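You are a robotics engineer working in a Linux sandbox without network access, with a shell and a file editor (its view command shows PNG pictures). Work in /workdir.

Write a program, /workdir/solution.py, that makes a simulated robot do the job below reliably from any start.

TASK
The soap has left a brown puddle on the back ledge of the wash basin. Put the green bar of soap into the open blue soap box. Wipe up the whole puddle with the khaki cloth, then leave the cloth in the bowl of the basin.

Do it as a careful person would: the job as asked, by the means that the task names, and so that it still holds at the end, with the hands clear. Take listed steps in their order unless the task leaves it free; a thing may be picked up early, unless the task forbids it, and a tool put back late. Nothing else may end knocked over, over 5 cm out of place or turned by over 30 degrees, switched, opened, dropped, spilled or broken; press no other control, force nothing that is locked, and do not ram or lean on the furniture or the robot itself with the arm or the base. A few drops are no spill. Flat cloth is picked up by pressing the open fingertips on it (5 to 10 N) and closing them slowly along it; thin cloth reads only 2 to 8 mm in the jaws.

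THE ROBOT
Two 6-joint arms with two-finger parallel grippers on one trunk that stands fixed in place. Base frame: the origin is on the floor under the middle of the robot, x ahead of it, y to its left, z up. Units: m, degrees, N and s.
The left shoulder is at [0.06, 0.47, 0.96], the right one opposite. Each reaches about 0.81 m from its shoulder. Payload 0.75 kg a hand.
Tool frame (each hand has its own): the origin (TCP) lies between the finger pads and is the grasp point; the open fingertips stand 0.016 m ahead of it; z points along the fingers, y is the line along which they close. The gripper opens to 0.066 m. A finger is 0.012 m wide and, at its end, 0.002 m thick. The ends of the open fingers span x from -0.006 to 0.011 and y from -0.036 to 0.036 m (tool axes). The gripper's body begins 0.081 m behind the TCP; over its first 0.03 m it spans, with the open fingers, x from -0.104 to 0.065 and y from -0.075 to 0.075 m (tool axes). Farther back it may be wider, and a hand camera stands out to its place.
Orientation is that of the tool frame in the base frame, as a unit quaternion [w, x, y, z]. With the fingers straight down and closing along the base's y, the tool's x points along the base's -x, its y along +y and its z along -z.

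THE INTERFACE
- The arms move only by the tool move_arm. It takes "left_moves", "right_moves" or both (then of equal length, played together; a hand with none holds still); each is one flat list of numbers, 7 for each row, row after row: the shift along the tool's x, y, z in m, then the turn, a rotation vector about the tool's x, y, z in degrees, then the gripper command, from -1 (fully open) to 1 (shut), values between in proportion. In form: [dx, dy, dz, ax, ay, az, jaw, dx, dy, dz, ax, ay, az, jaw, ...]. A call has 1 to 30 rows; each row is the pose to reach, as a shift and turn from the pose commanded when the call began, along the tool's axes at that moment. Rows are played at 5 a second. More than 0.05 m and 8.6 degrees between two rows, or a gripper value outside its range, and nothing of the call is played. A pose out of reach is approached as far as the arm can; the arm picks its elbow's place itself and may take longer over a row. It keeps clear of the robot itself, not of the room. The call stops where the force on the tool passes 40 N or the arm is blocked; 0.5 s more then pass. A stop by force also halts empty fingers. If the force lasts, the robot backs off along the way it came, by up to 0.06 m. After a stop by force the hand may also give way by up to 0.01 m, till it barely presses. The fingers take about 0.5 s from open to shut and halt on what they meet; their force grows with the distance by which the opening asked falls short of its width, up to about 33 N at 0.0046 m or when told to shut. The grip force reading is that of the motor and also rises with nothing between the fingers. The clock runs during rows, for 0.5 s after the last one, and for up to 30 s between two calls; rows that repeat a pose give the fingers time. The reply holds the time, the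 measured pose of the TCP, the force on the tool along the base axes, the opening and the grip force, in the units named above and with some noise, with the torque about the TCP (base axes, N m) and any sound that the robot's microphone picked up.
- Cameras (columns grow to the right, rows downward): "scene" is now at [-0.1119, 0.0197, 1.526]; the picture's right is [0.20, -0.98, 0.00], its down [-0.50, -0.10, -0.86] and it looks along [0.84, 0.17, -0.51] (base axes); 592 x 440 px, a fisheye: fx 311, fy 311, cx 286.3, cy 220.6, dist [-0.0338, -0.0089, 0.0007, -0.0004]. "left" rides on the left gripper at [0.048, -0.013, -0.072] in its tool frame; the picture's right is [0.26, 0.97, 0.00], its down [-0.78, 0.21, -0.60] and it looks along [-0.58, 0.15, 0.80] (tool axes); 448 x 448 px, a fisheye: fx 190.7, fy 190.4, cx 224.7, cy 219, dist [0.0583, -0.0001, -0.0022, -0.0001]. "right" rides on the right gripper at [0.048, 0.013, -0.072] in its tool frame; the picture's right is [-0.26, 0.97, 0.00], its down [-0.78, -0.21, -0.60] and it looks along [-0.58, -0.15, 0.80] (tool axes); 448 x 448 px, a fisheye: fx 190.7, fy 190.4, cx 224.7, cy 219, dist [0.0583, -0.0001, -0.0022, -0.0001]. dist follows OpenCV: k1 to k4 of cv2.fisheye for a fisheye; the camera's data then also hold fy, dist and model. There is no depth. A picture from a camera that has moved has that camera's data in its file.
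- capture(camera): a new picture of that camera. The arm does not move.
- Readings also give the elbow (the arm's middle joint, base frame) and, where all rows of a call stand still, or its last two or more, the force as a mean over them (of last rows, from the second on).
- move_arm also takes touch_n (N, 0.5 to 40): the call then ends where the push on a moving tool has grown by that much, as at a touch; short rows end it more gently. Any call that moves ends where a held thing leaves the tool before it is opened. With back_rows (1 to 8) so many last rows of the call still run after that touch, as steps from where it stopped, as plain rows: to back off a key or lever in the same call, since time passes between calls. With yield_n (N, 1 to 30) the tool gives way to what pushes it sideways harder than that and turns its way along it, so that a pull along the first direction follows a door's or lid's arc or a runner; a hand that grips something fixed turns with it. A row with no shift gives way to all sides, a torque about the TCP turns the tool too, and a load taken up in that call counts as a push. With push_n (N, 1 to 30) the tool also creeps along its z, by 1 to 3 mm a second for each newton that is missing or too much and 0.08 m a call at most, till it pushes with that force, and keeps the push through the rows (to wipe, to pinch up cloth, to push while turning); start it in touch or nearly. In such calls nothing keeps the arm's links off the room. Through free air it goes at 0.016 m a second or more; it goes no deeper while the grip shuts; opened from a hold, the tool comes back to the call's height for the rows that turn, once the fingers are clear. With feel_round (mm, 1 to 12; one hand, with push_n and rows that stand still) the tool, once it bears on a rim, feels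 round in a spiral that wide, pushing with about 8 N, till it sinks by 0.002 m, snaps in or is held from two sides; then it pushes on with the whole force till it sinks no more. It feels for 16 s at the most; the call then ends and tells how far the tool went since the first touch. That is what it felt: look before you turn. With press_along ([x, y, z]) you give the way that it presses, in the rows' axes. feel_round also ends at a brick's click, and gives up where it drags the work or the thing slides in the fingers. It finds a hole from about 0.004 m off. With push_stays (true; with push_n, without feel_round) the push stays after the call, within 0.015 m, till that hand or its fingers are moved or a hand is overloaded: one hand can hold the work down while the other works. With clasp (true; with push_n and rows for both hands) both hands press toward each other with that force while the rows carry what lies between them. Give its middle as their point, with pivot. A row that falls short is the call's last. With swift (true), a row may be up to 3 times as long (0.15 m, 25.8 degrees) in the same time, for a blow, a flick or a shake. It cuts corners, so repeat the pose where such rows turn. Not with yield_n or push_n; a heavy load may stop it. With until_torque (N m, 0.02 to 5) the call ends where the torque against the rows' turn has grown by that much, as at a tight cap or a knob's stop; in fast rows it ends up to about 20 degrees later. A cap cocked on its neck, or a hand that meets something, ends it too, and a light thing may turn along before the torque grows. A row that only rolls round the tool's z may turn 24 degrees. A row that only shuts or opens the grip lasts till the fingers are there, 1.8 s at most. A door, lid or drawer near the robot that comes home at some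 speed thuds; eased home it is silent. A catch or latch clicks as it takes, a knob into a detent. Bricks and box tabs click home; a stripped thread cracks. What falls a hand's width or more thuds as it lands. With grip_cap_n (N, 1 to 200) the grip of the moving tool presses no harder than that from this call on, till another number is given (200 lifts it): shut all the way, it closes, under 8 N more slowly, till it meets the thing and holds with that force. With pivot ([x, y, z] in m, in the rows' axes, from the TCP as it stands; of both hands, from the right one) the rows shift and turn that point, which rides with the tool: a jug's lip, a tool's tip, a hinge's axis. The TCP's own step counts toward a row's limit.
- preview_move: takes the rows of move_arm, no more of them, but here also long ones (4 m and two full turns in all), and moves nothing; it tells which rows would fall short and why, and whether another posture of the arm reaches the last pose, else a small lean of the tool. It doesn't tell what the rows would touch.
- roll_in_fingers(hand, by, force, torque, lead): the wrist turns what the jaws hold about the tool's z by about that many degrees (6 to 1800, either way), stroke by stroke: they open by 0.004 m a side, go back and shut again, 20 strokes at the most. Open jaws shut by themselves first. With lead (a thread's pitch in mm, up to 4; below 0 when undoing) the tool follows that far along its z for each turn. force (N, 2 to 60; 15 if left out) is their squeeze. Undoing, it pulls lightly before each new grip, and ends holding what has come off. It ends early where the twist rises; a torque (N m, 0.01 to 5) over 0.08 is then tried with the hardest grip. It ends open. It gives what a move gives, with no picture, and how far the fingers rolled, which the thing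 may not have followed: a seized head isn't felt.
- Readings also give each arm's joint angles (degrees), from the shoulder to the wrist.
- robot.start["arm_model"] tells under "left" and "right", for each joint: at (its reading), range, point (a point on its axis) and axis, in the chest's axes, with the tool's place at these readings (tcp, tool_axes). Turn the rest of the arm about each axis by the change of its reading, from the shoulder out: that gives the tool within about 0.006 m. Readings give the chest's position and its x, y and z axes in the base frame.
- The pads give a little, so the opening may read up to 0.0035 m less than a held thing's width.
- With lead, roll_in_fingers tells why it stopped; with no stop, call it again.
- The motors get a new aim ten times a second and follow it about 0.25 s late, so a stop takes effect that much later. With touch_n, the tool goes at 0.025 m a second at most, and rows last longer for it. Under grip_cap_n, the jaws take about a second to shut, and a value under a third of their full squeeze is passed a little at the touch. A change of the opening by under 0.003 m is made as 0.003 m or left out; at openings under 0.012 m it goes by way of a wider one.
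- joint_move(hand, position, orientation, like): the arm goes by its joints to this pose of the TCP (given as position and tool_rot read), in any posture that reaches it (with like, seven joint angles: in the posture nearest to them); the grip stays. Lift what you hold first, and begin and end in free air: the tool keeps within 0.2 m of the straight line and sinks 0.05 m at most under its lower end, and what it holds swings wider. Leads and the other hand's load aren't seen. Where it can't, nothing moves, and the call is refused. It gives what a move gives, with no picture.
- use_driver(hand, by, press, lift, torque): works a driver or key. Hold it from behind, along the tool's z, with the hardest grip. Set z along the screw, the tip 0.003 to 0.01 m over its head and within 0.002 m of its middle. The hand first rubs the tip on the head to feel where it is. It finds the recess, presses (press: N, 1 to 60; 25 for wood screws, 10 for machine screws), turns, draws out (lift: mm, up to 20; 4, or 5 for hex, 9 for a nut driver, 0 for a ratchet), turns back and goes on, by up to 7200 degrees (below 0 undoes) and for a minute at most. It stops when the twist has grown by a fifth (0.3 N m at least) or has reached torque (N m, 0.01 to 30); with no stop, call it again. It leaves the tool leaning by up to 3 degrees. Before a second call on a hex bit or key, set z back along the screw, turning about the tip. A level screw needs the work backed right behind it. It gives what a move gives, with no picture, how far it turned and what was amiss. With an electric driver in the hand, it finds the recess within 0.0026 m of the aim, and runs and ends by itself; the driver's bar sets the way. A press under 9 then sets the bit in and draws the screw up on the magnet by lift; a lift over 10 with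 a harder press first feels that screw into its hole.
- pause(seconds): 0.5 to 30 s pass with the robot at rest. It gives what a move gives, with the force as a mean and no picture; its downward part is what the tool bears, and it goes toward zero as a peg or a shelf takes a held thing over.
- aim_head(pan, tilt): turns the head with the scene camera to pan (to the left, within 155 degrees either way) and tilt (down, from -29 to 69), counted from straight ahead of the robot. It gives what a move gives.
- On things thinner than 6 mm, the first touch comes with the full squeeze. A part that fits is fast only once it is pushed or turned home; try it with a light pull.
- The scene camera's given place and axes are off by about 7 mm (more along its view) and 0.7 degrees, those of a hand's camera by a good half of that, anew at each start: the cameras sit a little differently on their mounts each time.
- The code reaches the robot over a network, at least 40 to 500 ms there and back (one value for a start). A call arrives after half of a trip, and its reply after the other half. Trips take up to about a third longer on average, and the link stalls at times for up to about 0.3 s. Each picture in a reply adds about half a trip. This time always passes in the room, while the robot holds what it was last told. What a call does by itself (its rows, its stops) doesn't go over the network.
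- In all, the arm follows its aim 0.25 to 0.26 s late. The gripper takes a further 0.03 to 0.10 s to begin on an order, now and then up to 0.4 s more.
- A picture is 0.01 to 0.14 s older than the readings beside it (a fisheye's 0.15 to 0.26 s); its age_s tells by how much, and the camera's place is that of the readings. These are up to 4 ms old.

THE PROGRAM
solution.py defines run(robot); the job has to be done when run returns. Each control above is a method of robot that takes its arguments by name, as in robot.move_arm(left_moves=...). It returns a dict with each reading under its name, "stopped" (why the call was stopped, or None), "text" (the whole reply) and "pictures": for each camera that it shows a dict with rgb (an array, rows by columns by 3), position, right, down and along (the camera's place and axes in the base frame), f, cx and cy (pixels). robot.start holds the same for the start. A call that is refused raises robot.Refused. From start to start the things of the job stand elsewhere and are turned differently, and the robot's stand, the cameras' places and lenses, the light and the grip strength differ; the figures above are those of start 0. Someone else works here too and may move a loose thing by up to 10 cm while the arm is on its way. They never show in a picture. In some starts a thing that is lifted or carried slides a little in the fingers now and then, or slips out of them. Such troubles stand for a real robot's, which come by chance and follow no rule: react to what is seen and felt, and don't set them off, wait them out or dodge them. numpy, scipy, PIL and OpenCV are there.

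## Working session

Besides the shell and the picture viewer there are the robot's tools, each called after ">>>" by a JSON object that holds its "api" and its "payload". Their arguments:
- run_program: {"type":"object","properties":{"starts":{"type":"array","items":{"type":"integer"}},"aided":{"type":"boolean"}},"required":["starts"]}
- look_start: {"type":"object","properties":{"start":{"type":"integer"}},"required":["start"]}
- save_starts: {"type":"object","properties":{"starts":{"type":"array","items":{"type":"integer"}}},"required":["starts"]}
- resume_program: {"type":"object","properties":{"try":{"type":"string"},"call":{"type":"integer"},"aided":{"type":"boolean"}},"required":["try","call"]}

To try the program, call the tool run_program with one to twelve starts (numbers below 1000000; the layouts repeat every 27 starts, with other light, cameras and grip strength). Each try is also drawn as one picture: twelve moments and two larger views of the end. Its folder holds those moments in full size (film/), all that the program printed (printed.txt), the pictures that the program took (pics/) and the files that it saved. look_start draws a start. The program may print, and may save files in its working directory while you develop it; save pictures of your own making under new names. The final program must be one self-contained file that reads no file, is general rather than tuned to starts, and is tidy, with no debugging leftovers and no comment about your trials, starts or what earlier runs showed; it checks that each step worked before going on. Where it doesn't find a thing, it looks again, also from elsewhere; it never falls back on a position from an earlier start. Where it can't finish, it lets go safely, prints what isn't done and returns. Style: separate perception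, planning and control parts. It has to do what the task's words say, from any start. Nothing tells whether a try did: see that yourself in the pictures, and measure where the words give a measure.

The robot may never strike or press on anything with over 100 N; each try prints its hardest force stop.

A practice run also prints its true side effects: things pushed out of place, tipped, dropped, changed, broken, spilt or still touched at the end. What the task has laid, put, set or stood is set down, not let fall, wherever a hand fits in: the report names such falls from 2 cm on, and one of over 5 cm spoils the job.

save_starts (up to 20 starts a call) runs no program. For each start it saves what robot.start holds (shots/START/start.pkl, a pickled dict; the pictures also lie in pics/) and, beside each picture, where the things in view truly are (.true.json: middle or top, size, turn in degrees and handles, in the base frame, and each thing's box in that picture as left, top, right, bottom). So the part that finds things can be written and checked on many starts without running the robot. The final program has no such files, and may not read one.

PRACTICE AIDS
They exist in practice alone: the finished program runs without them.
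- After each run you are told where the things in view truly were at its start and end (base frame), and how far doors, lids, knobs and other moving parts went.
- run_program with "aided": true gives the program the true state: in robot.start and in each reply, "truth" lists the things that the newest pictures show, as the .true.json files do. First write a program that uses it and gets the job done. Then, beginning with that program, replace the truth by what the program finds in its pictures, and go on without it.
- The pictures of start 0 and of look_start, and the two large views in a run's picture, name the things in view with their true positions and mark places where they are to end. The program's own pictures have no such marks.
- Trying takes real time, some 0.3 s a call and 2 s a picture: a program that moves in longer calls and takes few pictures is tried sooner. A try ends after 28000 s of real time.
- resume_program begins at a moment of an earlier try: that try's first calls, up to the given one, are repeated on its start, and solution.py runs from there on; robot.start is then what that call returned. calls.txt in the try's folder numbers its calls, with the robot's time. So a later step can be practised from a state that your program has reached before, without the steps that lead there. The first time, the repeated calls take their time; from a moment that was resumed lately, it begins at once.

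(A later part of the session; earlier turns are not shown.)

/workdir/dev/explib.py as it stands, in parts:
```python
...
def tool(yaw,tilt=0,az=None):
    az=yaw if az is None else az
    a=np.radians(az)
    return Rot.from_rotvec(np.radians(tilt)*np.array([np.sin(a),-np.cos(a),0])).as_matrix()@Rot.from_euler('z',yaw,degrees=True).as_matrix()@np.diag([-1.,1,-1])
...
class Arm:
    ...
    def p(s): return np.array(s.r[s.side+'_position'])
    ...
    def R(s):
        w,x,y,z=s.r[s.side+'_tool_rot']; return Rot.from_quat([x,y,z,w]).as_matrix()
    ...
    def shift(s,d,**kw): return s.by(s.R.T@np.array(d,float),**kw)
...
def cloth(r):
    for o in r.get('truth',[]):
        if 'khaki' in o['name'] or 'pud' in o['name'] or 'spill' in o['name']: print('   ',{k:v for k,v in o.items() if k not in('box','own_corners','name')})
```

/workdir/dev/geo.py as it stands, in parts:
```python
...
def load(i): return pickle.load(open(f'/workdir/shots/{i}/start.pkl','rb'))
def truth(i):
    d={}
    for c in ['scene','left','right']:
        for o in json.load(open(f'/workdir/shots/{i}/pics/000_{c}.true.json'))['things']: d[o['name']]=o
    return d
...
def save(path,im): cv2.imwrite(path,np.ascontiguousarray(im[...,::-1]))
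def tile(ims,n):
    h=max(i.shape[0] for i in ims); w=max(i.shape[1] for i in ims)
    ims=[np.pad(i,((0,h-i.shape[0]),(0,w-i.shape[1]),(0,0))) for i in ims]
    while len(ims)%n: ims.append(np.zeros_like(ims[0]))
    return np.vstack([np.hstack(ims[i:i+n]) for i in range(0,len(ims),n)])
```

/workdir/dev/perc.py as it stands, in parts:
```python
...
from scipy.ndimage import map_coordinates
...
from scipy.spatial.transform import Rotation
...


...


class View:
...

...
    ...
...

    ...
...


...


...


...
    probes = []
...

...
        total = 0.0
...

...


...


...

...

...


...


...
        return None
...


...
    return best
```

View /workdir/dev/a.png

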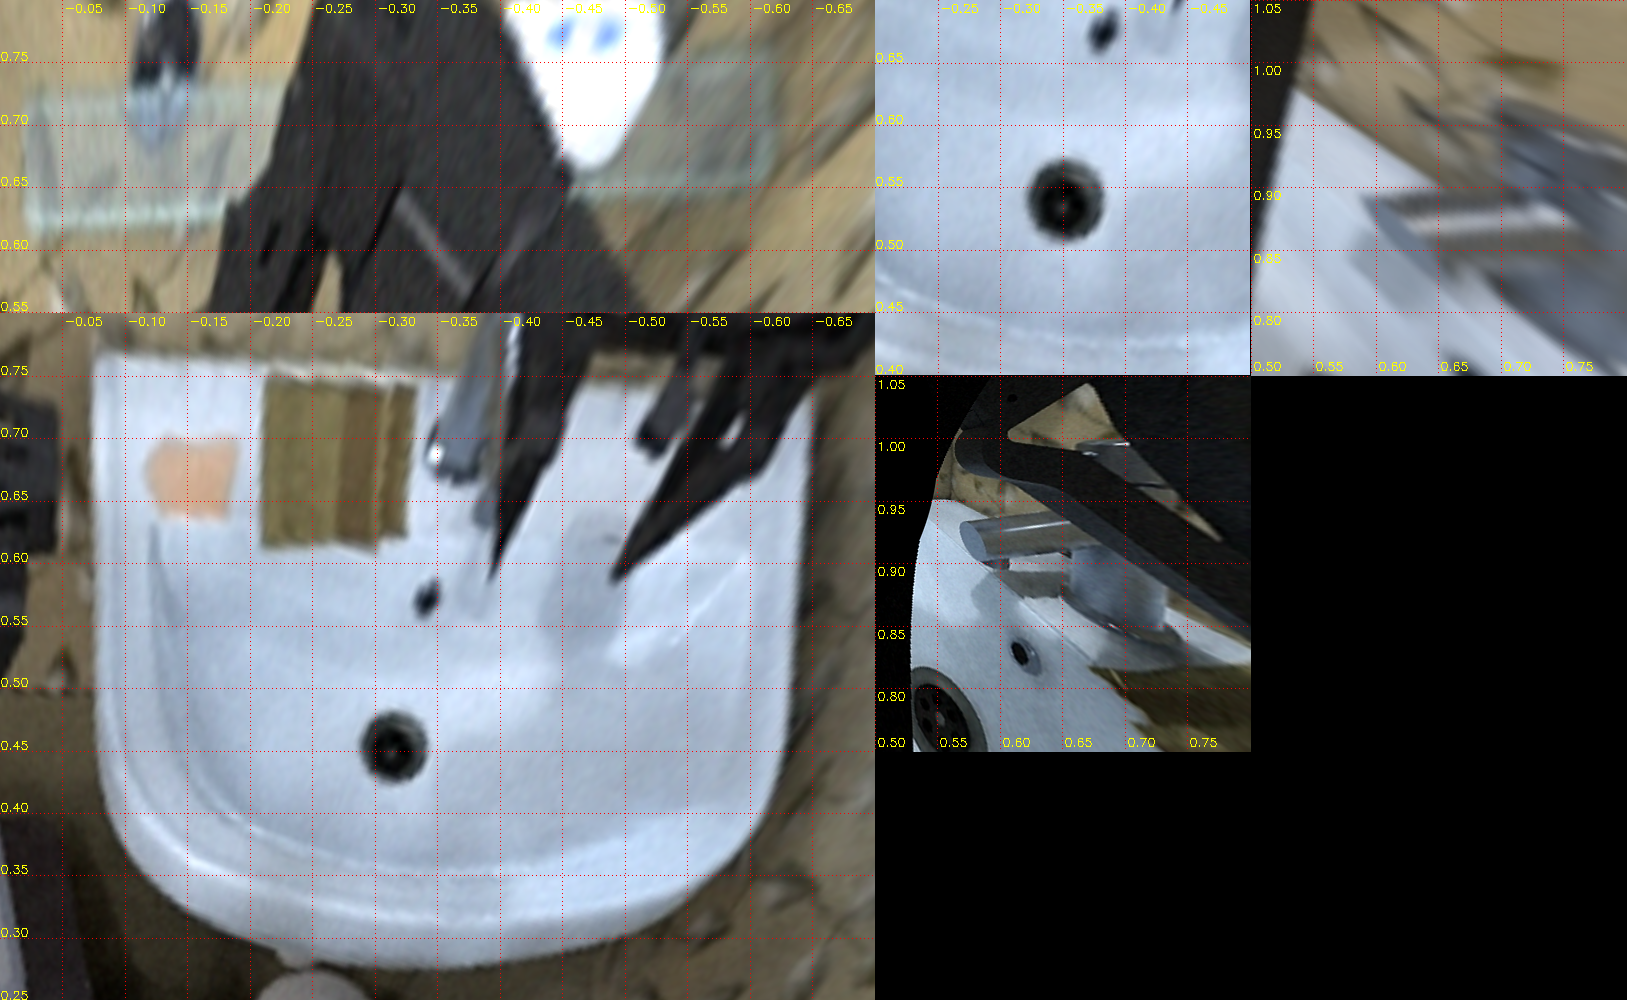

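```bash
cd /workdir/dev; cat > p0_head.py <<'E'
"""Put the soap into its box, wipe up the puddle and leave the cloth in the bowl.

The left hand moves the soap, the right hand works with the cloth. The file has three parts:
perception (pictures to poses), planning (poses to reachable, clear hand poses) and control.
Lengths are in metres and angles in radians unless a name or a comment says otherwise.
"""
from dataclasses import dataclass

import cv2
import numpy as np
from scipy.optimize import least_squares, minimize
from scipy.spatial.transform import Rotation

UP = np.array([0.0, 0.0, 1.0])

# The gripper, in tool axes.
FULL_OPENING = 0.066
FINGERTIP = np.array([0.006, 0.0, 0.016])
FINGER_OUTLINE = np.array([[0.0163, 0.0537, -0.019], [0.011, 0.033, 0.016],
                           [0.001, 0.033, 0.016], [-0.011, 0.036, -0.019]])

# The things: length, width and height.
SOAP_SIZE = np.array([0.081, 0.049, 0.026])
BOX_SIZE = np.array([0.130, 0.082, 0.023])
BOX_FLOOR = np.array([0.104, 0.058])
BOX_FLOOR_DEPTH = 0.008

# The basin, in its own frame: origin on the ledge at the middle of the wall, x into the wall.
LEDGE_HEIGHT = 0.85
LEDGE_DEPTH = 0.115
BASIN_HALF_WIDTH = 0.28
BASIN_DEPTH = 0.44
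BOWL_MIDDLE = np.array([-0.235, 0.0, -0.084])


class Unfinished(Exception):
    """A step could not be done."""


def turn_z(angle):
    return Rotation.from_rotvec(angle * UP).as_matrix()


def wrap(angle, period=2 * np.pi):
    return (angle + period / 2) % period - period / 2


@dataclass
class Pose:
    """A frame: its origin and its axes (as columns) in the base frame."""
    p: np.ndarray
    R: np.ndarray

    def to_base(self, points):
        return np.asarray(points) @ self.R.T + self.p

    def to_own(self, points):
        return (np.asarray(points) - self.p) @ self.R

    def shifted(self, shift):
        return Pose(self.p + shift, self.R)

    def compose(self, inner):
        return Pose(self.to_base(inner.p), self.R @ inner.R)

    def relative(self, other):
        return Pose(self.to_own(other.p), self.R.T @ other.R)

    def turn_to(self, other):
        return Rotation.from_matrix(self.R.T @ other.R).as_rotvec()

    def towards(self, other, part):
        turn = Rotation.from_rotvec(part * self.turn_to(other)).as_matrix()
        return Pose(self.p + part * (other.p - self.p), self.R @ turn)

    @property
    def yaw(self):
        return np.arctan2(self.R[1, 0], self.R[0, 0])

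E
cat > p1_perc.py <<'E'

# ======================================================================================
# Perception
# ======================================================================================

def camera_pose(picture):
    axes = np.array([picture["right"], picture["down"], picture["along"]], float).T
    return Pose(np.array(picture["position"], float), Rotation.from_matrix(axes).as_matrix())


def white_of(picture):
    """The colour of the brightest white in a picture."""
    pixels = np.asarray(picture["rgb"], np.float32).reshape(-1, 3)
    level = pixels.min(axis=1)
    return pixels[level >= np.percentile(level, 98)].mean(axis=0)


class View:
    """A white-balanced fisheye picture with its camera, and the hand's pose if it rides on one."""

    def __init__(self, picture, white, camera=None, tool=None, opening=FULL_OPENING):
        self.rgb = np.asarray(picture["rgb"], np.float32) * np.float32(white.mean() / white)
        self.camera = camera or camera_pose(picture)
        self.tool, self.opening = tool, opening
        self.focal = np.array([picture["f"], picture.get("fy", picture["f"])], float)
        self.centre = np.array([picture["cx"], picture["cy"]], float)
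        self.angles = np.linspace(0.0, 1.7, 400)
        self.radii = self.angles * np.polyval([*picture["dist"][::-1], 1.0], self.angles ** 2)

    def project(self, points):
        local = self.camera.to_own(points)
        off_axis = np.maximum(np.hypot(local[..., 0], local[..., 1]), 1e-9)
        radius = np.interp(np.arctan2(off_axis, local[..., 2]), self.angles, self.radii)
        return self.centre + self.focal * local[..., :2] * (radius / off_axis)[..., None]

    def rays(self, pixels):
        flat = (np.asarray(pixels, float) - self.centre) / self.focal
        radius = np.maximum(np.linalg.norm(flat, axis=-1, keepdims=True), 1e-9)
        angle = np.interp(radius, self.radii, self.angles)
        return np.concatenate([flat * np.sin(angle) / radius, np.cos(angle)], -1) @ self.camera.R.T

    def at_height(self, pixels, height):
        rays = self.rays(pixels)
        return self.camera.p + rays * (height - self.camera.p[2]) / np.minimum(rays[..., 2:], -0.05)

    def sample(self, image, points):
        """The image's values where a 2-D array of points appears."""
        pixels = self.project(points).astype(np.float32)
        return cv2.remap(image, pixels[..., 0], pixels[..., 1], cv2.INTER_LINEAR)

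    def log_colours(self, blur):
        return np.log(cv2.GaussianBlur(self.rgb, (0, 0), blur) + 6.0).transpose(2, 0, 1)

    def blind(self):
        """The pixels that show no room: the picture's edge, the lens's rim and the fingers."""
        mask = np.ones(self.rgb.shape[:2], np.uint8)
        mask[1:-1, 1:-1] = 0
        if self.tool is not None:
            rows, columns = np.indices(mask.shape)
            mask |= np.hypot(columns - self.centre[0], rows - self.centre[1]) > 0.485 * len(mask)
            for side in (1, -1):
                outline = finger_outline(side, self.opening, length=2.2)
                pixels = self.project(self.tool.to_base(outline))
                cv2.fillPoly(mask, [np.round(pixels).astype(np.int32)], 1)
        return mask > 0


def grow(mask, radius):
    disc = cv2.getStructuringElement(cv2.MORPH_ELLIPSE, (2 * radius + 1, 2 * radius + 1))
    return cv2.dilate(mask.astype(np.uint8), disc) > 0


def shrink(mask, radius):
    return ~grow(~mask, radius)


def blobs(mask, least):
    """The connected parts of a mask that have at least so many pixels, the largest first."""
    _, labels, stats, _ = cv2.connectedComponentsWithStats(mask.astype(np.uint8))
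    areas = stats[1:, cv2.CC_STAT_AREA]
    return [labels == k + 1 for k in np.argsort(-areas) if areas[k] >= least]


# ---- Where a hand's camera truly sits ----

def finger_outline(side, opening, length=1.0):
    """Points round a fingertip: along its outer edge, across its end, back along its inner edge."""
    outer, tip_front, tip_back, inner = FINGER_OUTLINE
    points = np.vstack([np.linspace(tip_front + length * (outer - tip_front), tip_front, 14)[:-1],
                        np.linspace(tip_front, tip_back, 7)[:-1],
                        np.linspace(tip_back, tip_back + length * (inner - tip_back), 14)])
    return (points - [0.0, (FULL_OPENING - opening) / 2, 0.0]) * [1, side, 1]


def mount_error(views):
    """The camera's shift from its given place (tool axes), told by the outline of the fingers."""
    probes = []
    for view in views:
        grey = cv2.GaussianBlur(view.rgb.mean(axis=2), (0, 0), 1.0)
        for side in (1, -1):
            outline = view.tool.to_base(finger_outline(side, view.opening, length=0.8))
            steps = np.diff(view.project(outline), axis=0)
            outward = side * steps[:, ::-1] * [-1, 1] / np.linalg.norm(steps, axis=1)[:, None]
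            probes.append((view, grey, (outline[1:] + outline[:-1]) / 2, outward))

    def contrast(shifts):
        total = 0.0
        for view, grey, points, outward in probes:
            pixels = view.project(points - (shifts @ view.tool.R.T)[:, None])
            outside, inside = (map_coordinates(grey, (pixels + way * outward)[..., ::-1].T, order=1)
                               for way in (1.2, -1.2))
            total += np.arcsinh((outside - inside) / 8.0).mean(axis=0)
        return total / len(probes)

    across, along = np.linspace(-0.011, 0.011, 23), np.linspace(-0.016, 0.016, 13)
    grid = np.stack(np.meshgrid(across, across, along), -1).reshape(-1, 3)
    grid = grid @ views[0].tool.relative(views[0].camera).R.T
    best = grid[np.argmax(contrast(grid))]
    simplex = best + np.vstack([np.zeros(3), 0.001 * np.eye(3)])
    return minimize(lambda shift: -contrast(shift[None])[0], best, method="Nelder-Mead",
                    options={"initial_simplex": simplex, "xatol": 5e-5}).x


# ---- The soap and its box: convex bodies fitted to their coloured outlines ----

def rounded_rectangle(length, width, radius, height):
    angles = (np.arange(4)[:, None] + np.linspace(0.0, 1.0, 7)).ravel() * np.pi / 2
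    corners = np.repeat([[1, 1], [-1, 1], [-1, -1], [1, -1]], 7, axis=0)
    flat = corners * [length / 2 - radius, width / 2 - radius]
    flat = flat + radius * np.column_stack([np.cos(angles), np.sin(angles)])
    return np.column_stack([flat, np.full(len(flat), height)])


def soap_body(corner=0.018, edge=0.012):
    length, width, height = SOAP_SIZE
    rings = []
    for angle in np.linspace(0.0, np.pi / 2, 5):
        inset = edge * (1 - np.cos(angle))
        level = height / 2 - edge * (1 - np.sin(angle))
        rings += [rounded_rectangle(length - 2 * inset, width - 2 * inset, corner - inset, z)
                  for z in (level, -level)]
    return np.vstack(rings)


def box_body(corner=0.022, taper=0.006):
    length, width, height = BOX_SIZE
    return np.vstack([rounded_rectangle(length, width, corner, height / 2),
                      rounded_rectangle(length - 2 * taper, width - 2 * taper, corner - taper,
                                        -height / 2)])


BODIES = {"soap": soap_body(), "box": box_body()}


def colour_masks(view):
    red, green, blue = view.log_colours(0.8)
    return {"soap": green - np.maximum(red, blue) > 0.15,
            "box": np.minimum((blue - red) / 2, blue - green) > 0.21}


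def outline_gaps(view, body, pose, rays):
    """How far (pixels) each ray passes outside the body's outline; below 0 it is inside."""
    axis = rays.mean(axis=0)
    frame = np.linalg.svd(axis[None])[2]
    frame *= np.sign(frame[0] @ axis)
    seen, corners = rays @ frame.T, (pose.to_base(body) - view.camera.p) @ frame.T
    seen, corners = (v[:, 1:] / np.maximum(v[:, :1], 1e-3) for v in (seen, corners))
    hull = corners[cv2.convexHull(corners.astype(np.float32), returnPoints=False)[:, 0]]
    edges = np.roll(hull, -1, axis=0) - hull
    normals = edges[:, ::-1] * [1, -1] / np.maximum(np.linalg.norm(edges, axis=1), 1e-12)[:, None]
    return (seen @ normals.T - (hull * normals).sum(axis=1)).max(axis=1) * view.focal[0]


def fit_body(view, body, rays, guess, height_play, tilt_play):
    """The pose near a guess whose outline runs through the rays, and the misfit in pixels."""
    def pose_of(x):
        tilt = Rotation.from_rotvec([x[4], x[5], 0.0]).as_matrix()
        return Pose(guess.p + x[:3], guess.R @ turn_z(x[3]) @ tilt)

    def residuals(x, softness):
        gaps = outline_gaps(view, body, pose_of(x), rays)
        gaps = np.sign(gaps) * softness * np.sqrt(np.log1p((gaps / softness) ** 2))
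        priors = x / [0.1, 0.1, height_play, 1.0, tilt_play, tilt_play]
        return np.concatenate([gaps * np.sqrt(25 / len(rays)), priors])

    x = np.zeros(6)
    for softness in (12.0, 1.5):
        x = least_squares(residuals, x, args=(softness,), x_scale=[0.01] * 3 + [0.2] * 3,
                          ftol=1e-4, max_nfev=25).x
    pose = pose_of(x)
    return pose, np.minimum(np.abs(outline_gaps(view, body, pose, rays)), 8.0).mean()


def level_guess(view, body, mask, height):
    """A level pose from the mask's middle and long axis; its size tells the height if need be."""
    pixels = np.argwhere(mask)[:, ::-1]
    if height is None:
        spread = view.at_height(pixels, view.camera.p[2] - 1.0)[:, :2].astype(np.float32)
        area = cv2.contourArea(cv2.convexHull(body[:, :2].astype(np.float32)))
        height = view.camera.p[2] - np.sqrt(area / max(cv2.contourArea(cv2.convexHull(spread)), 1e-6))
    points = view.at_height(pixels, height)
    long_axis = np.linalg.eigh(np.cov(points[:, :2].T))[1][:, 1]
    return Pose(points.mean(axis=0), turn_z(np.arctan2(long_axis[1], long_axis[0])))


def find_body(view, name, last=None, height_play=0.02, tilt_play=0.1):
    """The pose of the soap or the box, or None. `last` is where it was believed to be."""
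    masks, body = colour_masks(view), BODIES[name]
    blind = view.blind()
    parts = blobs(masks.pop(name) & ~blind, 40)
    if not parts:
        return None
    near = grow(parts[0], 60 if view.tool is not None else 3)
    mask = np.any([part for part in parts if (part & near).any()], axis=0)
    hidden = blind
    for other in blobs(masks.popitem()[1], 40):
        hidden = hidden | other
    contours = cv2.findContours(grow(mask, 1).astype(np.uint8), cv2.RETR_EXTERNAL,
                                cv2.CHAIN_APPROX_NONE)[0]
    filled = cv2.drawContours(np.zeros(mask.shape, np.uint8), contours, -1, 1, -1) > 0
    filled = shrink(filled, 1)
    rim = grow(filled, 1) & ~shrink(filled, 1) & ~grow(hidden, 4)
    if rim.sum() < 40:
        return None
    pixels = np.argwhere(rim)[:, ::-1]
    rays = view.rays(pixels[::max(1, len(pixels) // 300)])
    guesses = [level_guess(view, body, mask, None if last is None else last.p[2])]
    if last is None:
        height_play = 0.1
    else:
        guesses.insert(0, last)
    guesses.append(Pose(guesses[-1].p, guesses[-1].R @ turn_z(np.pi / 2)))
    best, least = None, 2.0
    for guess in guesses:
        pose, misfit = fit_body(view, body, rays, guess, height_play, tilt_play)
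        if misfit < least:
            best, least = pose, misfit
        if least < 0.9:
            break
    return best


# ---- The basin, the cloth and the puddle ----

def basin_outline_distance(points):
    """About how far points (basin frame) lie outside the basin's outline; below 0 inside."""
    x, y = points[..., 0], np.abs(points[..., 1])
    straight, bow = 0.22, BASIN_DEPTH - 0.22
    front = np.maximum(-x - straight, 0.0)
    reach = ((front / bow) ** 2.8 + (y / BASIN_HALF_WIDTH) ** 2.8) ** (1 / 2.8)
    return np.maximum(x, (reach - 1) * np.where(front > y, bow, BASIN_HALF_WIDTH))


def grid(x_range, y_range, step, height):
    x, y = np.meshgrid(np.arange(*x_range, step), np.arange(*y_range, step), indexing="ij")
    return np.stack([x, y, np.full_like(x, height)], axis=-1)


def find_basin(view):
    """The basin's frame, from matching its outline to the white in a view from above, or None."""
    step = 0.003
    red, green, blue = view.log_colours(0.6)
    bright = np.percentile(blue, 98)
    white = (np.abs(red - blue) < 0.2) & (blue > bright - 0.55)
    floor_plan = grid((0.0, 1.05), (-0.95, 0.6), step, LEDGE_HEIGHT)
    seen = view.sample(white.astype(np.float32), floor_plan)
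    around = grid((-0.52, 0.09), (-0.37, 0.37), step, 0.0)
    best, most = None, 0.4
    for yaw in np.radians(np.arange(-14.0, 14.1, 1.0)):
        own = around @ turn_z(yaw)
        distance = basin_outline_distance(own)
        weight = np.where(own[..., 0] > -0.28, 1.0, 0.2) * (np.abs(distance) < 0.02)
        template = np.float32(-np.sign(distance) * weight / (weight.sum() / 2))
        _, score, _, (column, row) = cv2.minMaxLoc(cv2.matchTemplate(seen, template, cv2.TM_CCORR))
        if score > most:
            best, most = Pose(floor_plan[row, column] - around[0, 0], turn_z(yaw)), score
    return best
E
sed -i 's/^from scipy.optimize import/from scipy.ndimage import map_coordinates\nfrom scipy.optimize import/' p0_head.py
cat p0_head.py p1_perc.py > perc.py
cat > t2.py <<'E'
import time,geo
from perc import *
np.set_printoptions(precision=1,suppress=True,linewidth=200)
def toolpose(s,side):
    w,x,y,z=s[side+'_tool_rot']; return Pose(np.array(s[side+'_position']),Rotation.from_quat([x,y,z,w]).as_matrix())
ims=[]
for i in range(27):
    s=geo.load(i); T=geo.truth(i); out='%2d'%i
    t0=time.time()
    for side in['right','left']:
        pic=s['pictures'][side]; v=View(pic,white_of(pic),tool=toolpose(s,side))
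        m=mount_error([v]); out+=' %s'%(m*1000)
    v.camera=v.camera.shifted(v.tool.R@m)
    if i<16:
        S=2; im=cv2.resize(np.clip((v.rgb/255.)**0.6*255,0,255).astype(np.uint8),None,fx=S,fy=S,interpolation=cv2.INTER_CUBIC)
        for sy in(1,-1):
            for u in (v.project(v.tool.to_base(finger_outline(sy,0.066)))+0.5)*S-0.5: im[int(round(u[1])),int(round(u[0]))]=(255,0,0)
    t1=time.time()
    for n,tn in(('soap','bar of soap'),('box','soap box')):
        P=find_body(v,n)
        out+=' | '+(' none' if P is None else '%s %5.1f'%((P.p-T[tn]['centre'])*1000,np.degrees(wrap(P.yaw-np.radians(T[tn]['yaw']),np.pi))))
        if i<16 and P is not None:
            h=cv2.convexHull(((v.project(P.to_base(BODIES[n]))+0.5)*S-0.5).astype(np.float32)); cv2.polylines(im,[np.round(h*8).astype(np.int32)],True,(255,255,0),1,cv2.LINE_AA,3)
    if i<16: ims.append(im[90*S:260*S,110*S:340*S])
    t2=time.time()
    pic=s['pictures']['scene']; B=find_basin(View(pic,white_of(pic)))
    out+=' | B '+('none' if B is None else '%s %.0f'%((B.to_base(BOWL_MIDDLE)-T['wash basin']['top'])[:2]*1000,np.degrees(B.yaw)))
    print(out,'t %.1f %.1f %.1f'%(t1-t0,t2-t1,time.time()-t2))
geo.save('a.png',geo.tile(ims,4))
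E
python3 t2.py
```

```text
 0 [0.  2.7 1.9] [0.2 5.3 3.2] | [ -1.1  14.6 -30.4]   0.4 | [ -8.6  17.2 -18.9]   1.0 | B [23. 16.] 0 t 0.2 0.2 0.2
 1 [4.7 0.1 0.2] [-6.8  4.5 16.9] | [ 33.4  24.2 -30.9]  -1.0 | [ 34.5  23.3 -22.6]  -2.4 | B [19.  4.] 0 t 0.2 0.1 0.2
 2 [-0.1 -1.3  0.3] [1.2 0.8 2.4] | [ -1.1   7.4 -20.6]   0.6 | [ -4.1   3.  -10.7]   0.3 | B [23. 10.] 0 t 0.2 0.1 0.2
 3 [ 2.5 -1.6  2. ] [-3.2  7.  24.9] | [ 19.1   2.  -37.8]  -2.5 | [ 17.5  -3.3 -26.8]  -2.0 | B [35.  7.] 0 t 0.2 0.1 0.2
 4 [ 4.4  1.  -1. ] [-1.5  5.  17.3] | [ 17.9  -8.6 -22.5]   2.0 | [ 14.2  -7.5 -14.1]  -0.0 | B [-7. 22.] 0 t 0.2 0.1 0.2
 5 [ 0.7  3.  -2.3] [-2.5  7.1 19.4] | [ 17.    6.4 -48. ]   0.5 | [ 14.5   3.3 -35.8]  -0.6 | B [-5. -2.] 0 t 0.2 0.1 0.1
 6 [ 0.  -6.4  3.2] [-5.3  4.3 15.1] | [-11.2 -12.2 -34.2]  -4.6 | [ -8.5 -23.1 -36.7]  -4.6 | B [35. 16.] 0 t 0.2 0.1 0.2
 7 [-3.3 -0.6  4.5] [-3.9  8.2 22.8] | [ 29.4  25.7 -39.2]  -3.2 | [ 22.5  23.1 -22.7]  -2.4 | B [5. 4.] 0 t 0.2 0.1 0.1
 8 [ 4.8  2.7 -3.6] [ 2.4 -4.2 -1.2] | [-40.9   2.4 -31.9]   2.4 | [-41.2   4.2 -43. ]  -0.2 | B [14. -2.] 0 t 0.2 0.1 0.2
 9 [ 6.6 -1.2 -7.7] [1.9 5.7 1.6] | [-24.4 -11.4 -30.9]   2.8 | [-25.4  -7.  -39.9]   1.9 | B [ 8. -2.] 0 t 0.2 0.1 0.1
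10 [3.3 1.4 2.9] [-1.   5.5  7.8] | [ 27.2   6.  -18. ]   2.5 | [25.1  6.7 -5. ]   1.6 | B [8. 4.] 0 t 0.2 0.1 0.2
11 [-2.4  0.4  4.4] [ 0.5  7.2 17.6] | [ 11.7  12.5 -29.7]   1.6 | [ 12.2  13.9 -33.7]  -0.7 | B [ 2. 16.] 0 t 0.2 0.1 0.2
12 [-1.9  0.2  1.3] [0.5 3.1 5.6] | [-19.2  -8.8 -33.9]  -2.4 | [-22.6 -15.3 -31.7]  -3.2 | B [-19.  16.] 0 t 0.2 0.1 0.2
13 [4.  0.  2.4] [ 4.4 -4.  -2.8] | [ -0.  -17.5 -21.1]   3.0 | [ -7.2 -16.6  -5.3]   1.7 | B [32. -6.] 0 t 0.2 0.1 0.1
14 [-1.7 -2.  -0.4] [ 0.2 -0.8  4.8] | [ -8.1  12.5 -22.4]   3.4 | [-10.7  19.1 -23.7]   3.9 | B [41. -2.] 0 t 0.2 0.1 0.2
15 [-5.3 -1.5  4.8] [ 5.1  0.  -5.8] | [ -9.9 -16.  -12.5]  -0.5 | [-11.6 -18.5  -8.8]  -0.8 | B [34.  7.] 0 t 0.2 0.1 0.2
16 [-2.  -3.4 -6.3] [-3.3  3.7 16.4] | [  9.6  25.  -36.8]  -2.5 | [ 11.7  19.3 -29.1]  -2.4 | B [13.  7.] 0 t 0.1 0.1 0.2
17 [-2.6 -5.4  8.4] [1.9 3.4 0.2] | [ 12.6  21.2 -24.5]   5.7 | [  6.8  30.2 -16.2]   3.7 | B [ 2. 22.] 0 t 0.2 0.1 0.2
18 [-1.1 -2.2  0.2] [ 4.2 -1.  -4.2] | [-14.5  -5.3 -30.5]   0.3 | [-22.2  -9.5 -19.7]   0.0 | B [14. 25.] 0 t 0.1 0.1 0.2
19 [-2.9 -3.4  3.2] [3.6 3.  3. ] | [  5.1   2.4 -22.8]   0.5 | [ -4.8   6.3 -13.8]   3.2 | B none t 0.2 0.1 0.2
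20 [ 2.5 -0.5 -4.6] [-4.9  2.5  4.6] | [ 2.7 -5.  -6.7]   3.9 | [  8.    2.3 -10.9]   2.7 | B [19. 10.] 0 t 0.2 0.1 0.2
21 [-4.3 -1.5 -3.6] [ 1.   0.4 -3.5] | [ -4.9 -16.3 -21.1]   1.1 | [ -9.7 -16.3  -7.2]   0.5 | B [ 5. -2.] 0 t 0.2 0.1 0.2
22 [-0.7 -0.1 -1.7] [-3.1  6.1 25.6] | [ 26.8  25.7 -46.8]   0.8 | [ 19.4  22.6 -31.9]   0.1 | B [14. 13.] 0 t 0.2 0.1 0.2
23 [-2.6 -3.2  1.3] [-3.1  7.1 17.3] | [ 29.6  -0.  -40.2]  -4.5 | [ 18.6 -14.5 -19.6]  -5.3 | B [14.1  0.2] -2 t 0.2 0.1 0.1
24 [ 2.4 -2.1 -7.7] [ 4.6 -1.7  0.7] | [  5.5  12.6 -13.7]  -1.8 | [  5.9   6.7 -17.4]  -1.8 | B [31.  4.] 0 t 0.2 0.1 0.2
25 [-4.7  1.4  5.5] [4.3 2.9 2.7] | [ 12.5   8.6 -15.7]   0.0 | [ 7.6 11.2 -3.5]  -0.1 | B [38.  4.] 0 t 0.2 0.1 0.2
26 [  7.7   2.1 -11.6] [10.2 -3.7 -2.5] | [ -8.7  21.7 -20. ]   0.8 | [ -7.1  22.2 -26. ]   0.5 | B [-14.   4.] 0 t 0.1 0.1 0.2
```

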